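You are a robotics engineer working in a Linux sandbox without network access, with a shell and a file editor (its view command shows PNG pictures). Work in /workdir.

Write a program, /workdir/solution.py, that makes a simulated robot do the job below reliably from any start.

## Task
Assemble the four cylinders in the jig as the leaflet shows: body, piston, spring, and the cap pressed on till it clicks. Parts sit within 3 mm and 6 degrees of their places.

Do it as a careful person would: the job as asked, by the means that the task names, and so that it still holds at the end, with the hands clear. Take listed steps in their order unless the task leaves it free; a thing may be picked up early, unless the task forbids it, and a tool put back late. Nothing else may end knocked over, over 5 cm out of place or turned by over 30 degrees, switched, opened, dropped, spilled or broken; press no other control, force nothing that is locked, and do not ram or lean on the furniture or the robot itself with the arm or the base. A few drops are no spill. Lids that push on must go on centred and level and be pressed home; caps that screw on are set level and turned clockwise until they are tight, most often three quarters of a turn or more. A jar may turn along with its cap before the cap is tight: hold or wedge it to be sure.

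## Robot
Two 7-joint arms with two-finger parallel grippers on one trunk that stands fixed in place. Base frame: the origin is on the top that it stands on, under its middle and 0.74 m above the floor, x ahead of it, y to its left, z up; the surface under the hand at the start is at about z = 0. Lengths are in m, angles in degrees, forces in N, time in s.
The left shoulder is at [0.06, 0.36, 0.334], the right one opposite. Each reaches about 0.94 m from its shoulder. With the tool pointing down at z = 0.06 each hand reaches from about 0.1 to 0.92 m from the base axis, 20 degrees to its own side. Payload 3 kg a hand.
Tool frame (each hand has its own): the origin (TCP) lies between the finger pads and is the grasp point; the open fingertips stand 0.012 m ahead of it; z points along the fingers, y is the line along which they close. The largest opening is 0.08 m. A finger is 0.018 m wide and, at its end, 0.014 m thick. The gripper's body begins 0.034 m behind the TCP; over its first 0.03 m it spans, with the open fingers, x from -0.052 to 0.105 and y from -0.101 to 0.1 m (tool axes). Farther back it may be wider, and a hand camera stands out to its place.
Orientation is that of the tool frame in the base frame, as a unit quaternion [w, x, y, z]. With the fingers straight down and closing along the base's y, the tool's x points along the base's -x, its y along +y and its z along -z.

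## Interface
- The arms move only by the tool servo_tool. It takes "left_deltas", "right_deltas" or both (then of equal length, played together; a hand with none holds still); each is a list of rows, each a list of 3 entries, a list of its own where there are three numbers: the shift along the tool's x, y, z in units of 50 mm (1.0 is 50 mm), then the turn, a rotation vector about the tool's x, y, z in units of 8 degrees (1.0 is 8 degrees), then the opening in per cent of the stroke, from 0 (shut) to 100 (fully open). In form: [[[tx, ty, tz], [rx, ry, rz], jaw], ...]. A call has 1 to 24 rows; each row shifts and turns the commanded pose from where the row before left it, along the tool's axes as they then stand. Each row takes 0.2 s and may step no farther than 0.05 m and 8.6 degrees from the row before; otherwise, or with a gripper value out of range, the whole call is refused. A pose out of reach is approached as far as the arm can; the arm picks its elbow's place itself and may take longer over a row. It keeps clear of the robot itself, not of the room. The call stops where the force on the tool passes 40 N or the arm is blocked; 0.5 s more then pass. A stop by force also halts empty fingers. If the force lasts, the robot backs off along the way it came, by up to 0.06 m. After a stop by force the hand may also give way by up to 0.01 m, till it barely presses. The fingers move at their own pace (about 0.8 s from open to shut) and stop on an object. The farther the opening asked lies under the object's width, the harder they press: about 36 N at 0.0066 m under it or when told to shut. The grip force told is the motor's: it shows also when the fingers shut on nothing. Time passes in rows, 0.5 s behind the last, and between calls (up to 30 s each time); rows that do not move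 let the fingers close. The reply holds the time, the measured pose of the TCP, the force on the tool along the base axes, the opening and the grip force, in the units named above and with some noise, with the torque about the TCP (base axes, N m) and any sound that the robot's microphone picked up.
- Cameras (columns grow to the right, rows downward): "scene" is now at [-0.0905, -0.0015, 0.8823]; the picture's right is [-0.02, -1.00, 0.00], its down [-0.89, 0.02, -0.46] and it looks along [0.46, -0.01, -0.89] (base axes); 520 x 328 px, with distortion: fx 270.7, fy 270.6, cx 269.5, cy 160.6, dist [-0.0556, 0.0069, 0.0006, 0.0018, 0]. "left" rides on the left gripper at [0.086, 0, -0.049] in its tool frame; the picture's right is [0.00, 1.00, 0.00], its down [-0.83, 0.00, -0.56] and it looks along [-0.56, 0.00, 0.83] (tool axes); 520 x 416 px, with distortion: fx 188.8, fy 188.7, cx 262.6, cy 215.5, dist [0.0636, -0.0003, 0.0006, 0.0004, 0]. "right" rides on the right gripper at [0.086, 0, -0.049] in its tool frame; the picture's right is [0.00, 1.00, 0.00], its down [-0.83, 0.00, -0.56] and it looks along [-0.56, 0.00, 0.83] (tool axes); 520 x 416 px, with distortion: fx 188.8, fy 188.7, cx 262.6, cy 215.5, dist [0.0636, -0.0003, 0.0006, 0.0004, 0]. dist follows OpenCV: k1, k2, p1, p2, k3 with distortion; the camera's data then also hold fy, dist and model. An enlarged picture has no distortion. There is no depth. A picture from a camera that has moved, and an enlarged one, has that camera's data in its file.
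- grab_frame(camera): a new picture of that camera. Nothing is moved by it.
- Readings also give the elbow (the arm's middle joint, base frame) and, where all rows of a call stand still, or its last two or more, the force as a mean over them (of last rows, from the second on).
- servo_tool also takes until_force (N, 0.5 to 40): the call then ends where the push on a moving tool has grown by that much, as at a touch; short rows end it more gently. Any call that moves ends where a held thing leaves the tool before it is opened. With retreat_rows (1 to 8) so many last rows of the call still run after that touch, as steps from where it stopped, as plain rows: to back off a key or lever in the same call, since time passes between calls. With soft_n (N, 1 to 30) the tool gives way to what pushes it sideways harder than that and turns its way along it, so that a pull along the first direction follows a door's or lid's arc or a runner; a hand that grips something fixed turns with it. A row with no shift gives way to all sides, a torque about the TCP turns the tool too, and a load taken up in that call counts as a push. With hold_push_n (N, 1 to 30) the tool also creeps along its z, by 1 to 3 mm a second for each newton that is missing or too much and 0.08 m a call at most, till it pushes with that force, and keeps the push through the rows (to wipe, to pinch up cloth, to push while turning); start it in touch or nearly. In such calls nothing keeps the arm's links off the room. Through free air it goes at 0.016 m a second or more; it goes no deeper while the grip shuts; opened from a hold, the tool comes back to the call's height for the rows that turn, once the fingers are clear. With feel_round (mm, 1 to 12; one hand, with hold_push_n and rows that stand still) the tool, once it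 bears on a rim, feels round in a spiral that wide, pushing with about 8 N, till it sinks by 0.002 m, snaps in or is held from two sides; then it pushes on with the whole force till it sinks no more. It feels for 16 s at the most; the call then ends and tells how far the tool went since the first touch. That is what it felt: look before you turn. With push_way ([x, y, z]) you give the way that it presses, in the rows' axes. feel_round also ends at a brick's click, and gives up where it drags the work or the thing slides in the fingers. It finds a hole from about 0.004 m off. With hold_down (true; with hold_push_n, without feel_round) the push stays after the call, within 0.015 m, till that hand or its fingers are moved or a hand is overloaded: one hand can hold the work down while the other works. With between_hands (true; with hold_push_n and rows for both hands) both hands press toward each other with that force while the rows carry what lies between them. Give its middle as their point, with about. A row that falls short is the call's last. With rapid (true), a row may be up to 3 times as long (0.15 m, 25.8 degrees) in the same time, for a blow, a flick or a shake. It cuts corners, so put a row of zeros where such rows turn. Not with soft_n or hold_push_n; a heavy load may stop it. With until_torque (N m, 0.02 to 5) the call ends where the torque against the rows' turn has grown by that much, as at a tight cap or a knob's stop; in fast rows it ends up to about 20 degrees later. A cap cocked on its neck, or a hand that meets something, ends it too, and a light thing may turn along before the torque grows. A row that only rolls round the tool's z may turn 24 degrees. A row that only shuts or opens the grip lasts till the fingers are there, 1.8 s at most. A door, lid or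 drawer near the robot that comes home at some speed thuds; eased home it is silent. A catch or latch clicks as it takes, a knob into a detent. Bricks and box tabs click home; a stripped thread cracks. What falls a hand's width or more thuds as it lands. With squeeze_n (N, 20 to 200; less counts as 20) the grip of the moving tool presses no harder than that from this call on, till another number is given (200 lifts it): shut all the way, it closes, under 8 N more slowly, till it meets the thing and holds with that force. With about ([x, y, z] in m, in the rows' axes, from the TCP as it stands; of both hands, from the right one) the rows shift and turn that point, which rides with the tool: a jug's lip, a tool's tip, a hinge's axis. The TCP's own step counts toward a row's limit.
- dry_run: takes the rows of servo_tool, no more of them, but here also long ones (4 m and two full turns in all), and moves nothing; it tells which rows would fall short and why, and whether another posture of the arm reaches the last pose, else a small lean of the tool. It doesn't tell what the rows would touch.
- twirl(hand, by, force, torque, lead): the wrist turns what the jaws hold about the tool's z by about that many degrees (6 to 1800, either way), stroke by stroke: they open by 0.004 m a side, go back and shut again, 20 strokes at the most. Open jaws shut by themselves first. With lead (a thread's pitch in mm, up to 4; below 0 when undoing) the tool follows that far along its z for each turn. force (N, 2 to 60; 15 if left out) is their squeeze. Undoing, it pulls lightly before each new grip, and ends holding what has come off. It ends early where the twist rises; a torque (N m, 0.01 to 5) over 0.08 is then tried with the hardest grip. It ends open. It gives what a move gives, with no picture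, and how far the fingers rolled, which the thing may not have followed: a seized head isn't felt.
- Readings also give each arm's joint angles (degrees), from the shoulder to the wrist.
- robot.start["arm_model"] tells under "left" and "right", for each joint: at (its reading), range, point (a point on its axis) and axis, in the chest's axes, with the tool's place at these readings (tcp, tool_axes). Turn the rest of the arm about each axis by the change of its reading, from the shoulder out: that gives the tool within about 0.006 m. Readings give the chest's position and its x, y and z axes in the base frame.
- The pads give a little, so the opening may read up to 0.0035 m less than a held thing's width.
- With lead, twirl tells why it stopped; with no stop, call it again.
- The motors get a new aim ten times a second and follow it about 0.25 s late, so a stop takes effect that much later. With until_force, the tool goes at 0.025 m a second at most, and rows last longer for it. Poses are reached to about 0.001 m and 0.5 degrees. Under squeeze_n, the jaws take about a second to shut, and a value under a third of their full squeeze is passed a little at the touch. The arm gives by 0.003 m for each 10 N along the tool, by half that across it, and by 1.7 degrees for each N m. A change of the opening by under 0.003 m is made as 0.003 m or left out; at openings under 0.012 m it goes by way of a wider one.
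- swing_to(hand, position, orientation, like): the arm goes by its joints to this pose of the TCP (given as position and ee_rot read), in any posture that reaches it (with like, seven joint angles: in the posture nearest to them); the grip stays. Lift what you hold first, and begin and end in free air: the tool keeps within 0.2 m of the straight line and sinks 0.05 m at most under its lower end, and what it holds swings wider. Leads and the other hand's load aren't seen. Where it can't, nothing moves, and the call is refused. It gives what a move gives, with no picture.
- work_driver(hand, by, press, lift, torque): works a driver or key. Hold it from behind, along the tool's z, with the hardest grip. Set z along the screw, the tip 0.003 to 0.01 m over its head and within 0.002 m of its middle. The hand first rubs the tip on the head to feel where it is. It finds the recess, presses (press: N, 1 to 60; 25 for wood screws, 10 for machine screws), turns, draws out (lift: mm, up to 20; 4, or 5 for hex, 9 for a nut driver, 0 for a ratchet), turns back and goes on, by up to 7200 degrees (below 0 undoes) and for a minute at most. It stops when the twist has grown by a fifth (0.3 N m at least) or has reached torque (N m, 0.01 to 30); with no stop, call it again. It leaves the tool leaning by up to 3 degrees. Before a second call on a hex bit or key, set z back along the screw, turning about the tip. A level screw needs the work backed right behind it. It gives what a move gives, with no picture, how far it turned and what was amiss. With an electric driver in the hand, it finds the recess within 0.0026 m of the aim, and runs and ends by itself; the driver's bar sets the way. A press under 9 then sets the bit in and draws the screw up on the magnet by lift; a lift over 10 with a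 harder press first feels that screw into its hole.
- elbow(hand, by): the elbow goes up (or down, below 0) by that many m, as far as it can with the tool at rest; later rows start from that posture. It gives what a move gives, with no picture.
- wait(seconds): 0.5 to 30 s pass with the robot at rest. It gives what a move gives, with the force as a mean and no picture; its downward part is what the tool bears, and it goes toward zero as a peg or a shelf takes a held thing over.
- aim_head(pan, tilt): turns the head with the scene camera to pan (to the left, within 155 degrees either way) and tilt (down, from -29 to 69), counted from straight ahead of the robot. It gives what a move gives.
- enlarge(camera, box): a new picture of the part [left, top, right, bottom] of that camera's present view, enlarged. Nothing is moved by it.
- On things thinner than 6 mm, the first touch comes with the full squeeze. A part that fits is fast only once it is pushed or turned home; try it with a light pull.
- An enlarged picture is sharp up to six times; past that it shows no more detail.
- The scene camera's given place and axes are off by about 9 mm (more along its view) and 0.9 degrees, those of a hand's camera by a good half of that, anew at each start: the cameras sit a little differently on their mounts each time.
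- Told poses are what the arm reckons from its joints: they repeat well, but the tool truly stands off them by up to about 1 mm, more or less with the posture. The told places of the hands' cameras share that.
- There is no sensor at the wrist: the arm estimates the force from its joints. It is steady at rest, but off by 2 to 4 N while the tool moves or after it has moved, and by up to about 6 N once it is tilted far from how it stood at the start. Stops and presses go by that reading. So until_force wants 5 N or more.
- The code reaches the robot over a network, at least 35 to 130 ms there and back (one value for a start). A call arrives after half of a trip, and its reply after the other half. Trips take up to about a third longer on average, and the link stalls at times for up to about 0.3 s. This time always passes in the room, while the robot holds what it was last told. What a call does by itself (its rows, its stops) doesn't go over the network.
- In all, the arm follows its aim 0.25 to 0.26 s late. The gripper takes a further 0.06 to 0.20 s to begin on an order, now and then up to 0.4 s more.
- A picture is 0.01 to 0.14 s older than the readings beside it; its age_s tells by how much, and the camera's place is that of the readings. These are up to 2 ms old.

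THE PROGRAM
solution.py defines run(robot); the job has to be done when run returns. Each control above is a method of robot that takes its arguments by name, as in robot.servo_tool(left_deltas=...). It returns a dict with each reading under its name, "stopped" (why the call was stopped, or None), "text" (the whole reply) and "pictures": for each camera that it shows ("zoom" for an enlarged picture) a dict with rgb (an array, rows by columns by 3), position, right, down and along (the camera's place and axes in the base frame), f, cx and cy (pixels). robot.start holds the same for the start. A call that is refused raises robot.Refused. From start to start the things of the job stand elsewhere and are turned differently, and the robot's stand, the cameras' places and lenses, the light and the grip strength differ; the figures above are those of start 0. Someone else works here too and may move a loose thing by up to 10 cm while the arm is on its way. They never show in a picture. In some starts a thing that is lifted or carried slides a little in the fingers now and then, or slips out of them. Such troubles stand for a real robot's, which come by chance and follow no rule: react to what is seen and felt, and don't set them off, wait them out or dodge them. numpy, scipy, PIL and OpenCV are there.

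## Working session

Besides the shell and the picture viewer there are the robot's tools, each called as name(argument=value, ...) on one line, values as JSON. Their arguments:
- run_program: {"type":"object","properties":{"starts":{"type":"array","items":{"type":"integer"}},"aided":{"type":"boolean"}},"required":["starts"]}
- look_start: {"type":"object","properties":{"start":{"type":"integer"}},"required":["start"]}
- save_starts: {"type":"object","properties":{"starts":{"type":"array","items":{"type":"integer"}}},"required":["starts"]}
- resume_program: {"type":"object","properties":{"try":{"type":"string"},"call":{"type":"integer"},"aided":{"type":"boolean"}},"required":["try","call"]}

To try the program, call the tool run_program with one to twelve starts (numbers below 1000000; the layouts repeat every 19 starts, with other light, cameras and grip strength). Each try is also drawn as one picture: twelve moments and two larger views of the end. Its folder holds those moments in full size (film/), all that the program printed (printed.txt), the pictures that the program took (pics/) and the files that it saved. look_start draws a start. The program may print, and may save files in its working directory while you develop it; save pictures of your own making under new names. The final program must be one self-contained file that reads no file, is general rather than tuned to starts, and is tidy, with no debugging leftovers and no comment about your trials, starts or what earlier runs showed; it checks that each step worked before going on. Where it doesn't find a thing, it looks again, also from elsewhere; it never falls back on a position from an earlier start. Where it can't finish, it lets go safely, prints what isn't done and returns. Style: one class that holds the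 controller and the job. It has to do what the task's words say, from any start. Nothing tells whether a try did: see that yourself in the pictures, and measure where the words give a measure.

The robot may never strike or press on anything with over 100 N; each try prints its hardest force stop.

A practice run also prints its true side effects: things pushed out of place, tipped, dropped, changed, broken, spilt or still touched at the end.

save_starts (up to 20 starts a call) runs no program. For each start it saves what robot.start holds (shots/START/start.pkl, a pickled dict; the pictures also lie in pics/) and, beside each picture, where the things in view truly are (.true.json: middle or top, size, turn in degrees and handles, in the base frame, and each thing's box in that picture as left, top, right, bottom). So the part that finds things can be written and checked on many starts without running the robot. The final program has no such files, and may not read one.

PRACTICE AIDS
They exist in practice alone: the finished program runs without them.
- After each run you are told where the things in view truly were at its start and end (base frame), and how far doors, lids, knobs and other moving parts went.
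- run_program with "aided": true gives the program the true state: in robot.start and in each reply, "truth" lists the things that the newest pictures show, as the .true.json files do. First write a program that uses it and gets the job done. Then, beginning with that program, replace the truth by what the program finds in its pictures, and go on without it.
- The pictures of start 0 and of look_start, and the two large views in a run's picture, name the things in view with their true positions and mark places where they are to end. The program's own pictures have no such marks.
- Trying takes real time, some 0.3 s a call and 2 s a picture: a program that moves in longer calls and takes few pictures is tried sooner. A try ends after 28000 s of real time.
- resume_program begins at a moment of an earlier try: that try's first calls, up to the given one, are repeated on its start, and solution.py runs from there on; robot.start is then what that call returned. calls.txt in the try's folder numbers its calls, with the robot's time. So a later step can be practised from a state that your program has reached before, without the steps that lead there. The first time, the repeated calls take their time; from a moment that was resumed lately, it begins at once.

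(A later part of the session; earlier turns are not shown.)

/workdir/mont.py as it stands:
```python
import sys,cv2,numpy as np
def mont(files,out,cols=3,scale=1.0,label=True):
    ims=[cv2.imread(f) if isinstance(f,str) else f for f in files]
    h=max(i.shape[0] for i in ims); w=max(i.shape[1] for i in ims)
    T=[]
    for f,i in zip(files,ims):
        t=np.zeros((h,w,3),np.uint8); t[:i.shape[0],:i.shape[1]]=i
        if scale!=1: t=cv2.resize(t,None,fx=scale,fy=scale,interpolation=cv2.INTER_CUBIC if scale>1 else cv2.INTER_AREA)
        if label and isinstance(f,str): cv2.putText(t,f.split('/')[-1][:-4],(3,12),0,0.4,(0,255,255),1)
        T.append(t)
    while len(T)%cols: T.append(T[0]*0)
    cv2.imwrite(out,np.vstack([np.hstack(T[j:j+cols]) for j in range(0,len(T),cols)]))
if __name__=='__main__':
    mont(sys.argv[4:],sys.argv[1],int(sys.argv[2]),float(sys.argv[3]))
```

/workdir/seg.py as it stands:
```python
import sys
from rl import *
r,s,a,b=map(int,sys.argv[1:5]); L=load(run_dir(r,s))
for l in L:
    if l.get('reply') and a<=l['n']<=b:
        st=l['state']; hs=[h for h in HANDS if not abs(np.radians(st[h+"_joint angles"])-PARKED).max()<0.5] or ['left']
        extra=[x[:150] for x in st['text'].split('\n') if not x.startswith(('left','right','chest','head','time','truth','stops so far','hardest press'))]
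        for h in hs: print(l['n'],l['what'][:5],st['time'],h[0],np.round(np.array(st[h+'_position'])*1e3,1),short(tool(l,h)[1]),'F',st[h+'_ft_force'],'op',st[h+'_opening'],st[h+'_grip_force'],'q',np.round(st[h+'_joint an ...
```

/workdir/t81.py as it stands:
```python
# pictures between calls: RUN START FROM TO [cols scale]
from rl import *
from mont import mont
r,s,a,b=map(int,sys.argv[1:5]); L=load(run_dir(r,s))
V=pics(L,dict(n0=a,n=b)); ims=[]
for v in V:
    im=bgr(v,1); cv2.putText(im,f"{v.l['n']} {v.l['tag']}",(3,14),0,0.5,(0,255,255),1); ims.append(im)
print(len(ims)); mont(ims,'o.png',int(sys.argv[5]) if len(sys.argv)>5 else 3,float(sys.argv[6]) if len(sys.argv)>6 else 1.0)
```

```bash
cd /workdir && python3 seg.py 34 138 352 400 | cut -c1-200; python3 t81.py 34 138 352 400 4 0.7
```

```text
353 servo 552.0 r [ 639.7 -405.5  301.8] R(yaw -32 tilt 8) F [0.2, 1.8, 1.6] op 0.0248 0.2 q [ -1  11  -5 107   5  69  24]
354 servo 553.9 r [ 640.7 -405.8  108.6] R(yaw -32 tilt 8) F [-0.8, 0.2, 0.9] op 0.0248 0.1 q [ -1  28  -4 114   8  46  21]
356 servo 556.9 r [ 640.6 -406.1  108.6] R(yaw -32 tilt 8) F [-0.4, 0.2, 0.7] op 0.0279 0.0 q [ -1  28  -4 114   8  46  21]
357 servo 558.1 r [ 640.3 -405.8  149.7] R(yaw -32 tilt 8) F [1.0, 0.9, -0.2] op 0.0279 0.0 q [ -1  23  -4 114   7  50  22]
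358 swing 560.2 r [ 563.7 -367.8  149.8] R(yaw 13 tilt -20) F [0.7, 1.8, 0.0] op 0.0279 0.0 q [-46  11  42 149 -13   4  -7]
359 servo 561.8 r [ 563.6 -367.3   53.7] R(yaw 13 tilt -20) F [1.5, 1.4, 1.7] op 0.0279 0.1 q [-17  26  10 145 -22  -9   0]
360 servo 563.4 r [ 564.7 -367.5   33.9] R(yaw 13 tilt -20) F [1.0, -0.8, 1.0] op 0.0279 0.1 q [-13  30   6 143 -20 -12  -1]
361 servo 566.3 r [ 567.2 -366.8   24.3] R(yaw 13 tilt -20) F [-0.2, 1.7, 3.9] op 0.0279 0.0 q [-11  31   5 142 -20 -13  -1] stopped in row 12 (right hand): the force on the tool changed by as much as
362 servo 567.1 r [ 567.2 -366.6   25.3] R(yaw 13 tilt -20) F [-0.5, 1.8, 3.1] op 0.0279 0.1 q [-11  31   5 142 -20 -13  -1]
363 servo 568.6 r [ 558.6 -369.    62.5] R(yaw 13 tilt -20) F [2.2, 1.5, 2.3] op 0.0279 0.2 q [-18  24  10 146 -22  -9   0]
364 servo 570.2 r [ 558.7 -369.    62.3] R(yaw 13 tilt -20) F [2.1, 1.6, 2.3] op 0.0799 0.1 q [-18  24  10 146 -22  -9   0]
365 servo 571.4 r [ 558.7 -369.    62.4] R(yaw 13 tilt -20) F [2.0, 1.7, 2.2] op 0.0799 0.0 q [-18  24  10 146 -22  -9   0]
366 servo 575.4 r [ 552.2 -340.4  273.1] R(yaw 0 tilt 22) F [-0.9, 0.1, 1.2] op 0.0799 0.0 q [-26   8  29 116  -3  79   4]
368 servo 580.0 r [ 627.  -419.6  106.4] R(yaw -45 tilt 8) F [0.3, -0.4, 1.9] op 0.0799 0.1 q [-26  27  20 118  -7  43  42]
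370 servo 584.4 r [ 626.2 -419.4  150.4] R(yaw -45 tilt 8) F [0.2, 0.7, 2.2] op 0.0799 0.0 q [-27  22  21 118  -4  48  41]
371 swing 590.1 r [ 516.5 -379.2  150.3] R(yaw -167 tilt 22) F [1.6, 0.2, 2.4] op 0.0799 0.0 q [ -82   12   68  155  -42    1 -168]
372 servo 591.5 r [ 517.4 -379.6   88.6] R(yaw -167 tilt 22) F [1.2, 1.7, 4.0] op 0.0799 0.1 q [ -16   17    2  153  -45  -14 -162]
374 servo 596.1 r [ 517.3 -379.8   88.7] R(yaw -167 tilt 22) F [0.9, 1.8, 4.1] op 0.0269 0.0 q [ -16   17    2  153  -44  -14 -162]
375 servo 597.5 r [ 516.1 -379.7  150.3] R(yaw -167 tilt 22) F [-0.5, 2.5, 0.4] op 0.0269 0.1 q [ -81   12   67  155  -44    0 -165]
376 swing 603.1 r [ 557.6 -365.5  150.2] R(yaw -169 tilt 42) F [0.7, 2.2, 0.2] op 0.0269 0.0 q [ 42  11 -38 140 139  14  41]
377 servo 604.7 r [ 557.1 -366.9   49.9] R(yaw -169 tilt 42) F [1.8, 2.4, 1.5] op 0.0269 0.0 q [ 40  29 -36 138 148  30  37]
378 servo 606.1 r [ 557.2 -364.7   30.5] R(yaw -169 tilt 42) F [0.3, 0.6, 1.3] op 0.0269 0.0 q [ 39  33 -35 137 152  32  36]
379 servo 608.7 r [ 564.3 -365.    25. ] R(yaw -169 tilt 42) F [1.1, 0.6, 2.9] op 0.0269 0.1 q [ 38  34 -34 135 151  31  37] stopped in row 10 (right hand): the force on the tool changed by as much as
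380 servo 609.4 r [ 563.2 -364.7   25. ] R(yaw -169 tilt 42) F [0.5, 0.0, 2.5] op 0.0269 0.1 q [ 38  34 -34 135 151  32  37]
381 servo 611.0 r [ 546.8 -367.6   57.1] R(yaw -169 tilt 42) F [0.7, 2.0, 0.7] op 0.0269 0.1 q [ 40  27 -36 140 149  29  35]
382 servo 612.6 r [ 546.8 -367.7   56.9] R(yaw -169 tilt 42) F [0.7, 2.2, 0.8] op 0.0799 0.0 q [ 40  27 -36 140 149  29  35]
383 servo 613.8 r [ 546.8 -367.7   56.9] R(yaw -169 tilt 42) F [0.8, 2.1, 0.8] op 0.0799 0.0 q [ 40  27 -36 140 149  29  35]
384 servo 615.4 r [ 547.2 -367.8  221.4] R(yaw -169 tilt 42) F [0.0, 0.4, -0.1] op 0.0799 0.0 q [ 41  -3 -35 142 126   3  49]
385 swing 619.2 r [ 552.7 -341.1  272.6] R(yaw 0 tilt 22) F [0.1, 1.1, 1.3] op 0.0799 0.2 q [ -5   7   7 116   0  79   2]
386 servo 620.4 r [ 551.7 -339.7  272.5] R(yaw 0 tilt 22) F [0.9, 1.2, 1.7] op 0.0799 0.0 q [ -5   7   7 116   0  79   2]
388 servo 624.9 r [ 626.9 -418.8  106.5] R(yaw -45 tilt 8) F [0.3, 1.0, 2.8] op 0.0799 0.2 q [ -8  26   1 118   7  43  33]
390 servo 633.3 r [ 522.6 -393.9   89.8] R(yaw -152 tilt 22) F [0.1, 1.2, 2.2] op 0.0799 0.1 q [ -8  15  11 144  80   7  74]
392 servo 637.8 r [ 522.4 -393.9   89.5] R(yaw -152 tilt 22) F [-0.2, 1.2, 2.1] op 0.0265 0.1 q [ -8  15  11 144  80   7  75]
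393 servo 639.5 r [ 566.3 -367.3   52.9] R(yaw -154 tilt 30) F [2.5, 0.0, 0.2] op 0.0265 0.1 q [ -8  26  12 130 118   8  39]
394 servo 641.8 r [ 567.3 -366.2   32.6] R(yaw -154 tilt 30) F [0.2, -0.1, 0.8] op 0.0265 0.0 q [ -7  29  10 128 122   9  34]
395 servo 644.2 r [ 571.8 -363.7   25.2] R(yaw -154 tilt 30) F [0.7, 1.1, 1.9] op 0.0269 0.1 q [ -6  31   9 127 123  10  34] stopped in row 9 (right hand): the force on the tool changed by as much as 
396 servo 645.0 r [ 571.5 -363.7   26. ] R(yaw -154 tilt 30) F [0.0, 1.5, 0.6] op 0.0265 0.0 q [ -6  31   9 127 122   9  34]
397 servo 646.5 r [ 559.8 -368.8   61.7] R(yaw -154 tilt 30) F [2.7, 0.9, 0.4] op 0.0265 0.0 q [ -9  24  12 132 117   7  40]
398 servo 648.3 r [ 560.  -369.1   61.5] R(yaw -154 tilt 30) F [1.5, 0.5, -0.3] op 0.0796 0.0 q [ -9  24  12 132 117   7  40]
399 servo 649.5 r [ 560.  -369.1   61.5] R(yaw -154 tilt 30) F [1.6, 0.5, -0.5] op 0.0796 0.0 q [ -9  24  12 132 117   7  40]
400 servo 651.6 r [ 560.4 -369.7  300.4] R(yaw -154 tilt 30) F [0.8, 0.8, 2.0] op 0.0796 0.0 q [-17 -14  16 147  41  25 119]
7
```

View /workdir/o.png

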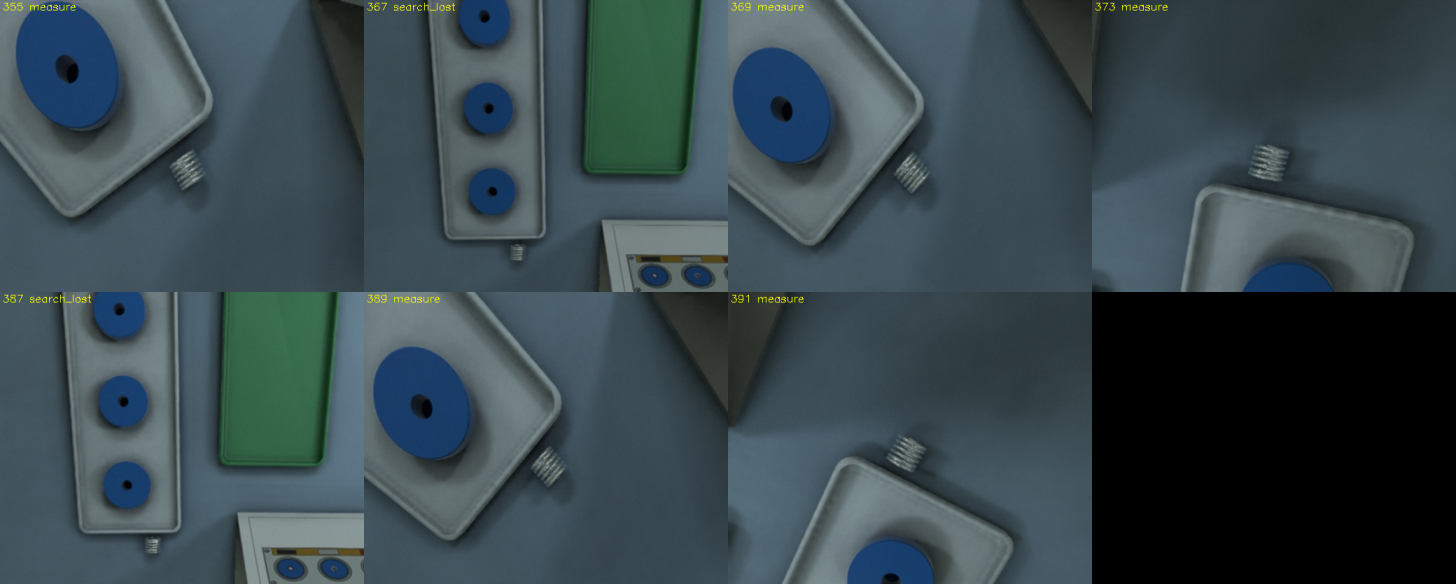

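```bash
cd /workdir && cat src/00_head.py src/17_grasp.py src/60_handle.py src/70_job.py
```

```text
"""Assembles four pneumatic cylinders in their jig: bodies, pistons, springs, caps."""
import functools
import heapq
import itertools
import re
from types import SimpleNamespace

import cv2
import numpy as np
from scipy import ndimage
from scipy.optimize import least_squares, minimize
from scipy.spatial.transform import Rotation

HANDS = ("left", "right")
UP = np.array([0.0, 0.0, 1.0])
STROKE = 0.08
CAMERA_ON_TOOL = np.array([0.086, 0.0, -0.049])
CAMERA_AXES = Rotation.from_euler("YZ", [-34.21, 90], degrees=True).as_matrix()

# Directions in colour space; the cameras draw brightness more sharply than hue.
YELLOW = np.array([0.0, 1.0, -1.0])
GREY = np.array([0.3, 0.59, 0.11], np.float32)
EDGE_COLOURS = np.array([GREY, [0.15, -0.15, 0], [-0.075, -0.075, 0.15]]).T

# The jig, in the frame of its label strip: x toward the seats, y along their row.
STRIP_HEIGHT = 0.014
SEAT_PITCH = 0.068
SEAT_BEHIND_STRIP = 0.0365
STRIP_SIZE = (0.016, 0.250)
LABEL_SIZE = (0.011, 0.032)
PLATE_MIDDLE, PLATE_SIZE, PLATE_HEIGHT = (0.032, 0, 0), (0.083, 0.281), 0.019

# Sections of the round things as (radius, height) in mm, counterclockwise.
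BODY_OUTSIDE = [(0, 0), (20, 0.3), (20, 24.4), (19.4, 25), (15.7, 25), (14.85, 24.2)]
ROD = [(4, 4.6), (4, 36), (2.75, 39), (0, 39)]
SECTIONS = {
    "narrow body": BODY_OUTSIDE + [(14.85, 22), (12.7, 22), (11.85, 20.5), (11.85, 3), (0, 3)],
    "wide body": BODY_OUTSIDE + [(14.85, 3), (0, 3)],
    "small piston": [(0, 0), (11.5, 0.3), (11.5, 4.6)] + ROD,
    "large piston": [(0, 0), (14.5, 0.3), (14.5, 4.6)] + ROD,
    "spring": [(5.5, 0), (7, 0), (7, 14), (5.5, 14)],
    "coil": [(5.4, 0), (7, 0)],
    "cap": [(4.5, 0), (14.6, 0), (14.6, 3.1), (19.3, 3.1), (19.9, 3.7), (19.9, 11.3), (19.3, 12), (4.5, 12)],
    "seat": [(25.5, 0), (25.5, 5), (22.8, 5), (20.7, 3), (20.7, 0)]}

# The parts: section, colour, a spot on the face that shows it (radius, height), the height of the grip and the width there.
PARTS = {
    "black body": ("narrow body", "black", (0.0175, 0.025), 0.022, 0.040),
    "red body": ("wide body", "red", (0.0175, 0.025), 0.022, 0.040),
    "silver body": ("wide body", "silver", (0.0175, 0.025), 0.022, 0.040),
    "cap": ("cap", "blue", (0.012, 0.012), 0.0105, 0.040),
    "silver piston": ("small piston", "silver", (0.008, 0.0046), 0.032, 0.008),
    "black piston": ("large piston", "black", (0.010, 0.0046), 0.032, 0.008),
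    "spring": ("spring", "silver", (0.0062, 0.0135), 0.007, 0.014)}
COIL_PITCH, COIL_SLANT = 0.00235, 4

# The score from which on a sighting counts: in a search, at a close look, and for a spring that turns up anew.
SEARCH_SCORE, CLOSE_SCORE, STRAY_SCORE = 0.45, 0.32, 0.5

# The area of new edges (square mm) from which on a spot is worth a close look.
FRESH_AREA = 80

# Body, piston, spring and cap: the height of the part's foot where it can first touch and where it is let go,
# and the score from which on it counts as seen in its place.
STEPS = [(0.019, 0.014, 0.45), (0.039, 0.017, 0.45), (0.056, 0.040, 0.55), (0.056, 0.037, 0.45)]
SPRING_AT_REST = 0.0216

# The tilts at which the hand can work just over the bench.
TILT_RANGE = (-22, 46)

# Room (degrees) that each joint should keep from the ends of its range.
JOINT_ROOM = np.radians([20, 15, 20, 20, 18, 15, 25])
JOINT_LEAST_ROOM = np.radians([8, 8, 8, 3, 6, 6, 8])
EASY_REACH = 0.68
PARKED = np.radians([0, -32, 0, 95, 0, 117, 0])

# The strain of a posture up to which a part is fitted, and what it counts to set a part down for a new grasp instead.
MOST_STRAIN, REGRASP_COST = 3.0, 6.0

# The fingers' opening beyond a part's width, their opening for pressing a cap, and the lean at which a part still goes in.
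JAW_ROOM, PRESS_OPENING, MOST_LEAN = 0.013, 0.014, 10

# The last stretch of the way to a grasp, which runs along the fingers, and how far their tips stay over the floor.
APPROACH, TIP_ROOM = 0.018, 0.0023

# Where one hand may pass a part to the other, and from how far off the other closes in.
PASSING_SPOTS, PASSING_ROOM = [(0.45, 0, 0.22), (0.45, 0, 0.3), (0.4, 0, 0.4)], 0.1

# Tries for each step, and the shift (ahead, aside) and height of the stands for each new search of the whole station.
TRIES_PER_STEP = 12
SEARCH_STANDS = [((0.04, 0.04), 0.3), ((0.15, 0.0), 0.33), ((-0.04, -0.04), 0.27), ((0.12, 0.1), 0.33)]

# Views of the label strip for calibrating a hand camera: roll, tilt, distance and shift of the aim.
CALIBRATION_STANDS = [(0, 30, 0.2, (0, -0.08)), (0, 20, 0.17, (0, 0.09)), (-60, 0, 0.14, (0.04, 0.05)),
                      (0, -10, 0.11, (0.04, 0)), (60, 0, 0.14, (0.02, -0.04)), (120, 0, 0.14, (0, 0.04))]

# The map of heights: its corner, its cells' size and number.
MAP_CORNER, MAP_CELL, MAP_SHAPE = np.array([-0.4, -1.1]), 0.0025, (600, 880)
FOOT_RADIUS = 0.113
STATION_HALF_WIDTH, NEAREST_WALL, WALL_BEHIND_STRIP = 0.6, 0.525, 0.485
TRAY_FLOOR, TRAY_RIM, CHUTE_FLOOR = 0.004, 0.011, 0.028
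HOLDER_HEIGHT, STOCK_HEIGHT, TALLEST = 0.018, 0.056, 0.27

# The hand as boxes (low and high corner) in the tool frame: body, side block, camera, wrist.
HAND_BOXES = [((-0.022, -0.102, -0.12), (0.022, 0.102, -0.034)), ((-0.053, -0.016, -0.085), (-0.02, 0.016, -0.043)),
              ((0.07, -0.013, -0.082), (0.106, 0.013, -0.047)), ((-0.045, -0.045, -0.22), (0.045, 0.045, -0.105))]


def tip_depth(tilt):
    """How far the fingers' lowest corners lie under the TCP."""
    return 0.012 * np.cos(np.radians(tilt)) + 0.009 * abs(np.sin(np.radians(tilt)))


def lowest_tcp(tilt):
    """How near to the bench the TCP may come at a tilt, for the fingertips, the side block and the camera."""
    sine, cosine = np.sin(np.radians(tilt)), np.cos(np.radians(tilt))
    return max(tip_depth(tilt) + TIP_ROOM, max(0.052 * sine, -0.105 * sine) - 0.034 * cosine + 0.006)


def setting_height(held, tilt):
    """The TCP's height at which a held part touches the bench."""
    return -lowest(carried(held, np.zeros(3), tool_axes(0, tilt)))


def righting_tilt(held):
    """The tool's tilt that holds a part most nearly upright while the hand can still bring it down to the bench."""
    upright = np.degrees(np.arctan2(held.axis[0], -held.axis[2]))
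    tilt = np.clip(upright, *TILT_RANGE)
    for farther in np.linspace(tilt, upright, 1 + int(abs(upright - tilt) / 3))[1:]:
        if setting_height(held, farther) < lowest_tcp(farther):
            break
        tilt = farther
    return float(tilt)


def lean_of(axis):
    return np.degrees(np.arccos(np.clip(axis[2], -1, 1)))


def lean_left(held):
    """The angle by which a held part still leans at that tilt."""
    return lean_of(tool_axes(0, righting_tilt(held)) @ held.axis)


def can_fit(held):
    """Whether a part can go to its seat as it is held."""
    return lean_left(held) < MOST_LEAN and held.grip == PARTS[held.name][3]


def is_reversed(held):
    """Whether a body or a cap is held with its top away from the hand."""
    return held.width > 0.03 and held.axis[2] > 0.7


def handles(thing):
    """A part with its usual grip, and a toppled piston also with grips halfway down its rod and on its head."""
    others = [altered(thing, grip=0.017), altered(thing, grip=0.0023, width=2 * shape_of(thing.section)[0][:, 0].max())]
    return [thing] + others * ("piston" in thing.name and not stands(thing))


def grip_point(thing):
    return thing.place + thing.axis * thing.grip


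def handle_at(thing, place):
    return min(handles(thing), key=lambda handle: np.linalg.norm(grip_point(handle) - place))


def as_held(thing, place, axes):
    """A part in the frame of a tool that shuts on it here; a spring is counted whichever end up suits best."""
    held = in_tool(thing, place, axes)
    ends = [held] + [altered(held, place=held.place + held.axis * held.height, axis=-held.axis)] * (thing.name == "spring")
    return min(ends, key=lean_left)


def sweep_of(thing, place, axes):
    """How far a finger pushes a part along when the tool shuts on it at this pose."""
    return abs((grip_point(thing) - place) @ axes[:, 1])


def opening_for(thing, place, axes):
    return round(thing.width + JAW_ROOM + 2 * sweep_of(thing, place, axes), 3)


def righting_cost(held):
    """How much is left to do, and how far the part has to fall, before it stands upright."""
    tilt = righting_tilt(held)
    fall = max(lowest_tcp(tilt) - setting_height(held, tilt), 0)
    return 9 if is_reversed(held) else np.interp(lean_left(held), (22, 54, 100, 180), (0, 8, 9, 20)) + 600 * fall


def grasps(thing):
    """Tool poses that take a part: (cost, place, axes, part as held).

    One that can't right it may still move it into the open. Out of a corner, one finger sweeps a spring to the middle.
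    """
    grip, is_spring = grip_point(thing), thing.name == "spring"
    tips, fingers = max(grip[2] - 0.006, max(lowest(thing), 0) + TIP_ROOM), finger_skin(thing.width + 0.002)
    nudges = [(0, 0, 0), (0, 0, 0.004), (-0.003, 0, 0), (0.003, 0, 0)] + [(-0.007, 0, 0), (0.007, 0, 0)] * (not stands(thing))
    sweeps = [(0.007, aside, 0) for aside in (-0.026, -0.014, 0, 0.014, 0.026) if is_spring]
    for turn, tilt, (shift, aside, lift) in [*itertools.product(range(0, 360, 15), (0, -10, -20, 15, 30, 42), nudges),
                                             *itertools.product(range(0, 360, 5), [42], sweeps)]:
        yaw = azimuth(thing.axis) + turn
        place, axes = np.append(grip[:2], tips + tip_depth(tilt) + lift) + heading(yaw) * shift, tool_axes(yaw, tilt)
        askew, off_middle = abs(axes[:, 1] @ thing.axis), abs((grip - place) @ axes[:, 0])
        if off_middle < 0.0088 and (is_spring or askew < 0.3 and not is_inside(thing, place + fingers @ axes.T).any()):
            held = as_held(thing, place, axes)
            cost = abs(tilt) / 30 + righting_cost(held) + (3 if is_spring else 10) * askew * (askew < 0.99)
            cost += 250 * abs(shift) + (250 if stands(thing) else 600) * lift + 30 * np.sqrt(abs(aside))
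            yield cost, place + axes[:, 1] * aside, axes, held

    # ---------------------------------------------------------------- handling

    def crowding(self, place, axes, fingers):
        """A cost for how far the fingers reach into what stands about, and for how near the hand comes to it."""
        points = place + fingers @ axes.T
        into = np.clip(self.heights[map_cells(points)] - points[:, 2], 0, 0.02)
        return 500 * into.max() + 3000 * into.mean() + 400 * max(0.006 - self.tool_room(place, axes, self.hand_skin), 0)

    def plan(self, options, opening=None, taken=None, most_strain=np.inf):
        """The best of some poses (cost, hand, place, axes) low over the bench, as (hand, place, axes, joints), or None.

        The fingers have the given opening, or else the one for the part that is to be taken.
        """
        def fingers(place, axes):
            handle = taken and handle_at(taken, place)
            return finger_skin(handle.width + JAW_ROOM, opening_for(handle, place, axes)) if taken else finger_skin(opening)

        approach = APPROACH if taken else 0.0
        options = [(cost + self.crowding(place, axes, fingers(place, axes)) + 0.6 * self.is_parked(hand), hand, place, axes)
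                   for cost, hand, place, axes in options]
        for hand, place, axes, joints in itertools.islice(self.easiest(options), 200):
            if self.strain(hand, joints) < most_strain and self.arm_room(hand, joints) > 0:
                hover = self.hover_over(hand, place - approach * axes[:, 2], axes, joints)
                if hover and self.route(hand, PARKED, hover[2]):
                    return hand, place, axes, joints
        return None

    def hover_over(self, hand, place, axes, joints):
        """The lowest clear pose over this one from which there is a way up, as (place, axes, joints), or None."""
        for rise in (0.02, 0.035, 0.05, 0.07, 0.1, 0.14):
            path = self.follow(hand, joints, [(place + UP * rise, axes)])
            if path and self.is_clear(hand, path[-1:], 0.01) and self.lane(hand, path[-1], 0.15, 0):
                return place + UP * rise, axes, path[-1]
        return None

    def come_over(self, hand, place, axes, joints):
        hover = self.hover_over(hand, place, axes, joints)
        return hover is not None and self.travel(hand, *hover)

    def lower(self, hand, place, axes, stretch):
        """Goes down to a pose, feeling its way over the last stretch; returns by how much it stayed above."""
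        if self.pose(hand)[0][2] < (place + stretch)[2] or self.glide(hand, place + stretch, axes, step=0.005, until_force=10):
            self.glide(hand, place, axes, step=0.00125, until_force=6)
        return self.pose(hand)[0][2] - place[2]

    def rise(self, hand, by):
        self.glide(hand, self.pose(hand)[0] + UP * by, step=0.012)

    def holds(self, hand):
        held = self.held[hand]
        return held is not None and -0.004 < self.state[f"{hand}_opening"] - held.width < 0.002 + 0.005 * (held.name == "spring")

    def let_go(self, hand):
        self.set_jaw(hand, self.state[f"{hand}_opening"] + 0.012)
        self.held[hand] = None

    def seat_cost(self, hand, seat, tilt):
        """How awkward it is for a hand to work over a seat at this tilt; at worst it sets the part down again."""
        options = [(0, hand, self.seats[seat].place + UP * 0.04, tool_axes(yaw, tilt)) for yaw in range(0, 360, 30)]
        choice = self.plan(options, PRESS_OPENING, most_strain=MOST_STRAIN - 0.5)
        return REGRASP_COST if choice is None else self.strain(hand, choice[3])

    def plan_grasp(self, thing, seat, hands):
        """The grasp that suits both the part's place and its seat, or None; one like those that failed comes last."""
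        options = []
        for (cost, place, axes, held), hand in itertools.product(itertools.chain(*map(grasps, handles(thing))), hands):
            cost += self.seat_cost(hand, seat, round(righting_tilt(held))) if can_fit(held) else REGRASP_COST
            for failed_hand, failed_place, failed_axes, _ in self.failed_grasps:
                apart, twisted = np.linalg.norm(place - failed_place), 3 - np.trace(axes.T @ failed_axes)
                cost += (failed_hand == hand and apart < 0.035) + (2 + 3 * np.exp(-twisted / 0.1)) * np.exp(-(apart / 0.012) ** 2)
            options.append((cost, hand, place, axes))
        return self.plan(options, taken=thing)

    def pick(self, thing, seat):
        """Tries to take a part up, after a close look at it; returns the hand that tried.

        A part that was swept into the grasp may have tipped on the way, so it is only moved into the open.
        """
        self.parts, self.last_seen = [other for other in self.parts if other is not thing], thing.place
        self.update_map()
        choice = self.plan_grasp(thing, seat, HANDS)
        if choice is None:
            self.doubted.append(thing)
            return min(HANDS, key=self.is_parked)
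        hand, _, axes, joints = choice
        self.update_map([thing])
        self.take_turn(hand)
        seen = self.measure(hand, [thing], 0.018, azimuth(-axes[:, 0]), joints)
        self.update_map()
        exact = seen and self.plan_grasp(seen[0], seat, [hand])
        if exact:
            handle = handle_at(seen[0], exact[1])
            self.grip(handle, *exact)
            if self.holds(hand) and sweep_of(handle, *exact[1:3]) > 0.007:
                self.put_down(hand)
        else:
            self.doubted.append(thing)
        if not self.holds(hand):
            self.failed_grasps.append(exact or choice)
            self.update_map([thing])
        return hand

    def grip(self, thing, hand, place, axes, joints):
        """Shuts the fingers on a part, if they get down beside it, and lifts it."""
        approach = -APPROACH * axes[:, 2]
        self.set_jaw(hand, opening_for(thing, place, axes))
        if not self.come_over(hand, place + approach, axes, joints):
            return
        short = self.lower(hand, place, axes, approach)
        if self.state["stopped"]:
            self.rise(hand, 0.001)
        if short < 0.007:
            held = self.held[hand] = as_held(thing, *self.pose(hand))
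            held.place[1] -= grip_point(held)[1]
            self.set_jaw(hand, 0, squeeze_n=30)
            if not self.holds(hand):
                self.let_go(hand)
        raised = self.pose(hand)[0] + UP * 0.014
        self.servo(hand, self.rows(hand, [(raised, axes), (raised - 0.025 * axes[:, 2], axes)], 0.01))

    def passing_poses(self, giver):
        """Pairs of clear poses in which the two hands face each other, a part's top toward the one that is to take it."""
        taker, held = other_hand(giver), self.held[giver]
        top = unit(self.shoulder(taker) - self.shoulder(giver))
        turns = [axes_from(top, across) @ axes_from(held.axis, [0, 1, 0]).T for across in spokes(top, UP, 12)]
        options = [(10 * spot[2], giver, spot - axes @ held.place, axes) for spot in np.array(PASSING_SPOTS) for axes in turns]
        for giving in self.clear_ones(options, 0.06):
            place = grip_point(carried(held, *giving[1:3])) + PASSING_ROOM * top
            for taking in self.clear_ones([(0, taker, place, axes_from(-top, way * giving[2][:, 0])) for way in (1, -1)], 0.06):
                if self.strain(taker, taking[3]) < MOST_STRAIN and self.route(taker, self.joints(taker), taking[3]):
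                    yield giving, taking

    def pass_over(self, giver):
        """Turns a part over by passing it to the other hand; returns the hand that then has it."""
        taker = other_hand(giver)
        taking = next((taking for giving, taking in itertools.islice(self.passing_poses(giver), 5) if self.travel(*giving)), None)
        if taking is None or not self.holds(giver):
            return giver
        thing, keeper = carried(self.held[giver], *self.pose(giver)), giver
        self.set_jaw(taker, thing.width + 2 * JAW_ROOM)
        if self.travel(*taking):
            meeting = grip_point(thing) + 0.006 * thing.axis
            if self.glide(taker, meeting + 0.03 * thing.axis, step=0.015) and self.glide(taker, meeting, step=0.005, until_force=10):
                self.held[taker] = in_tool(thing, *self.pose(taker))
                self.set_jaw(taker, 0, squeeze_n=30)
            keeper = taker if self.holds(taker) else giver
            self.let_go(other_hand(keeper))
            place, axes = self.pose(other_hand(keeper))
            self.glide(other_hand(keeper), place - PASSING_ROOM * axes[:, 2], step=0.015)
        self.take_turn(keeper)
        return keeper

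    def bare_spots(self, hand):
        """Spots of bare bench around the jig, with room about them and in good reach of both arms: (cost, spot), best first."""
        room = ndimage.distance_transform_edt(self.heights < 0.001)[::8, ::8].ravel() * MAP_CELL
        spots = map_places()[::8, ::8].reshape(-1, 3)
        costs = 5 * np.linalg.norm(spots - self.pose(hand)[0], axis=1) - 80 * np.minimum(room, 0.05) + 20 * (room < 0.025)
        costs += 9 * ((spots[:, 0] < 0.15) | (spots[:, 0] > self.jig[hand][0] + 0.26))
        costs += sum(15 * np.maximum(abs(np.linalg.norm(self.outward(arm, spots), axis=1) - 0.56) - 0.18, 0) for arm in HANDS)
        return [(costs[k] - costs.min(), spots[k]) for k in np.argsort(costs)[:120:2]]

    def put_down(self, hand):
        """Sets the held part on bare bench, as nearly upright as can be; a touch too early rules a spot out.

        One that stays toppled is laid a new way each time, so that the next grasp has another chance.
        """
        held, tilt = self.held[hand], righting_tilt(self.held[hand])
        height = max(setting_height(held, tilt) - 0.001, lowest_tcp(tilt))
        liked = heading(self.chance.uniform(0, 360)) * 4 * (lean_left(held) > 45)
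        for allowed in (0.005, 0.01, 0.02, 0.04):
            choice = self.plan([(cost - liked @ heading(yaw), hand, spot + UP * height, tool_axes(yaw, tilt))
                                for cost, spot in self.bare_spots(hand) for yaw in range(0, 360, 30)], held.width + JAW_ROOM)
            if choice and self.come_over(*choice):
                if self.lower(*choice[:3], UP * 0.012) < allowed or not self.holds(hand):
                    break
                self.heights = with_things(self.heights, [carried(held, *self.pose(hand))])
                self.rise(hand, 0.05)
        else:
            raise RuntimeError(f"there is no room to set a {held.name} down")
        self.update_map([carried(held, *self.pose(hand))])
        self.let_go(hand)
        self.rise(hand, 0.04)

    # ---------------------------------------------------------------- fitting

    def rigid_stack(self, seat):
        """What shows a clean outline on a seat."""
        return self.stacks[seat][3:] or self.stacks[seat][:2] or [self.seats[seat]]

    def locate_seat(self, hand, seat, axes, joints):
        """Measures a seat with what stands on it, as this hand reckons; tells whether it was seen."""
        for turn in (0, 90):
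            seen = self.measure(hand, self.rigid_stack(seat), 0.006, azimuth(-axes[:, 0]) + turn, joints)
            if seen is not None:
                for thing in [self.seats[seat]] + self.stacks[seat]:
                    thing.place[:2] = seen[0].place[:2]
                return True
        return False

    def line_up(self, hand, seat):
        """Looks how the held part now sits in the fingers; returns where over the seat its foot has to go.

        Across the fingers the part and the seat are taken from one picture, so that the camera's errors cancel.
        """
        place, axes = self.pose(hand)
        thing, below, across = carried(self.held[hand], place, axes), self.rigid_stack(seat), axes[:, 1]
        corners = 0.027 * box_skin(-np.ones(3), np.ones(3), 2)
        view = self.enlarge(hand, np.vstack([middle_of(thing) + corners, below[0].place + corners]))
        fitted = fit_held(view, thing, place, across)
        view.screens = [fitted or thing]
        seen = refine([view], below, np.c_[[across, np.cross(across, UP)], np.zeros((2, 3))])
        if fitted is None or scorer([view], seen, 0.0004)()[0] < 0.35:
            return self.seats[seat].place
        self.held[hand] = in_tool(fitted, place, axes)
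        return self.seats[seat].place + across * (across @ (seen[0].place - below[0].place))

    def upright_over(self, hand, spot, height, axes):
        """The tool pose, nearest to these axes, that holds its part upright with the foot at a height over a spot."""
        held = self.held[hand]
        axes = turned(np.cross(axes @ held.axis, UP)) @ axes
        return np.append(spot[:2], height) - axes @ held.place, axes

    def insert(self, hand, seat):
        """Lowers the held part into its place on a seat; tells whether it went in."""
        held, (entry, home, _) = self.held[hand], STEPS[len(self.stacks[seat])]
        poses = [self.upright_over(hand, self.seats[seat].place, home + 0.002, tool_axes(yaw, righting_tilt(held)))
                 for yaw in range(0, 360, 15)]
        choice = self.plan([(0, hand, *pose) for pose in poses], held.width + JAW_ROOM, most_strain=MOST_STRAIN)
        if choice is None:
            return False
        axes, joints = choice[2:]
        if not self.locate_seat(hand, seat, axes, joints) or not self.holds(hand):
            return False
        if not self.come_over(hand, *self.upright_over(hand, self.seats[seat].place, entry - 0.015, axes), joints):
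            return False
        depth, enough = home - 0.002 * (held.name != "spring"), (entry - home) / 2 + 0.0015
        for offset in [np.zeros(3), *0.0015 * spokes(UP, np.cross(axes[:, 1], UP), 6)[[0, 3, 1, 4, 2, 5]]]:
            if not self.holds(hand):
                return False
            place, axes = self.upright_over(hand, self.line_up(hand, seat) + offset, depth, axes)
            self.glide(hand, np.append(place[:2], self.pose(hand)[0][2]), axes)
            if self.lower(hand, place, axes, UP * (entry - home + 0.006)) > enough and "body" in held.name and self.holds(hand):
                self.stay(hand, hold_push_n=10, feel_round=4, push_way=(-UP @ axes).tolist())
            if self.pose(hand)[0][2] - place[2] < enough:
                return self.holds(hand)
            self.rise(hand, 0.008)
        self.rise(hand, 0.03)
        return False

    def confirm(self, hand, seat):
        """Counts a seat's next part as fitted if the hand, which is over the seat, sees it in its place."""
        stack = self.stacks[seat]
        name, (_, home, score) = self.wanted[seat][len(stack)], STEPS[len(stack)]
        thing = make_thing(name, np.append(self.seats[seat].place[:2], SPRING_AT_REST if name == "spring" else home))
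        self.update_map([thing])
        (place, axes), region = self.pose(hand), middle_of(thing) + 0.033 * box_skin(-np.ones(3), np.ones(3), 2)
        for turn in (0, 60, -60):
            there = not turn or self.go_to_best([(0, hand, place, turned(UP * np.radians(turn)) @ axes)])
            if there and presence(self.enlarge(hand, region), thing, stack[:2]) > score:
                stack.append(thing)
                return

    def leave_on(self, hand, seat):
        self.let_go(hand)
        self.rise(hand, 0.04)
        self.confirm(hand, seat)

    def search_seats(self, hand, name, point):
        """Looks whether a part that was lost near a seat has fallen into its place."""
        self.set_jaw(hand, STROKE)
        for seat in np.argsort([np.linalg.norm((seat.place - point)[:2]) for seat in self.seats]):
            place, due = self.seats[seat].place, self.wanted[seat][len(self.stacks[seat]):][:1]
            if self.missing(name) > 0 and due == [name] and np.linalg.norm((place - point)[:2]) < 0.1:
                if self.go_to_best([(0, hand, place + UP * 0.086, tool_axes(yaw)) for yaw in range(0, 360, 30)]):
                    self.confirm(hand, seat)

    def press(self, seat):
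        """Presses a cap on with the fingertips on both sides of the rod, gently at first, till it clicks."""
        cap, above = self.stacks[seat][-1], UP * (self.stacks[seat][-1].height + 0.025)
        choice = self.plan([(0, hand, cap.place + above, tool_axes(yaw)) for hand in HANDS for yaw in range(0, 360, 15)], PRESS_OPENING)
        if choice is None:
            return
        hand, _, axes, joints = choice
        self.take_turn(hand)
        self.set_jaw(hand, PRESS_OPENING)
        if not self.locate_seat(hand, seat, axes, joints) or not self.come_over(hand, cap.place + above, axes, joints):
            return
        if self.lower(hand, cap.place + above - UP * 0.016, axes, UP * 0.007) < 0.008:
            for _ in range(10):
                if self.state[f"{hand}_ft_force"][2] > (20 if seat in self.clicked else 31):
                    break
                self.glide(hand, self.pose(hand)[0] - UP * 0.0015)
            self.pressed |= self.clicked & {seat}
        self.rise(hand, 0.04)

    # ---------------------------------------------------------------- the job

    def rank(self, thing, seat):
        """The order in which parts are taken: what has fallen on the jig, then what stands, the nearest first."""
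        return not over_plate(self.jig["left"], middle_of(thing)), not stands(thing), gap(thing, self.seats[seat])

    def add_part(self, seat):
        """One try at fetching the next part for a seat and fitting it."""
        name = self.wanted[seat][len(self.stacks[seat])]
        if self.search_stands and not any(thing.name == name for thing in self.parts):
            self.search_all()
            self.search_lost(name, self.seats[seat].place)
        choices = [thing for thing in self.parts if thing.name == name]
        if not choices:
            return
        missing = self.missing(name)
        hand = self.pick(min(choices, key=lambda thing: self.rank(thing, seat)), seat)
        if self.holds(hand) and is_reversed(self.held[hand]):
            hand = self.pass_over(hand)
        if self.holds(hand) and can_fit(self.held[hand]) and self.insert(hand, seat):
            self.leave_on(hand, seat)
        elif self.holds(hand):
            self.put_down(hand)
        if self.missing(name) > missing:
            self.held[hand] = None
            self.search_seats(hand, name, self.last_seen)
            self.search_lost(name, self.last_seen)

    def assemble(self):
        """All bodies, then all pistons, all springs and all caps, each cap pressed home at once."""
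        for step, seat in itertools.product(range(4), range(4)):
            for _ in range(TRIES_PER_STEP):
                if len(self.stacks[seat]) == step:
                    self.add_part(seat)
                if len(self.stacks[seat]) == 4 and seat not in self.pressed:
                    self.press(seat)

    def finish(self):
        """Sets down what is still held, raises both arms and tells what is not done."""
        for hand in HANDS:
            try:
                if self.holds(hand):
                    self.put_down(hand)
                self.park(hand)
            except (RuntimeError, self.robot.Refused) as trouble:
                print(f"While clearing away: {trouble}.")
        if not self.stacks:
            print("Not done: no cylinder is assembled.")
        for seat, stack in enumerate(self.stacks):
            if seat not in self.pressed:
                lacking = ", ".join(self.wanted[seat][len(stack):]) or "its cap's click"
                print(f"Not done: cylinder {seat + 1} from the left lacks {lacking}.")

    def work(self):
        try:
            self.survey()
            self.assemble()
        except (RuntimeError, self.robot.Refused) as trouble:
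            print(f"Stopped: {trouble}.")
        self.finish()


def run(robot):
    Assembler(robot).work()
```

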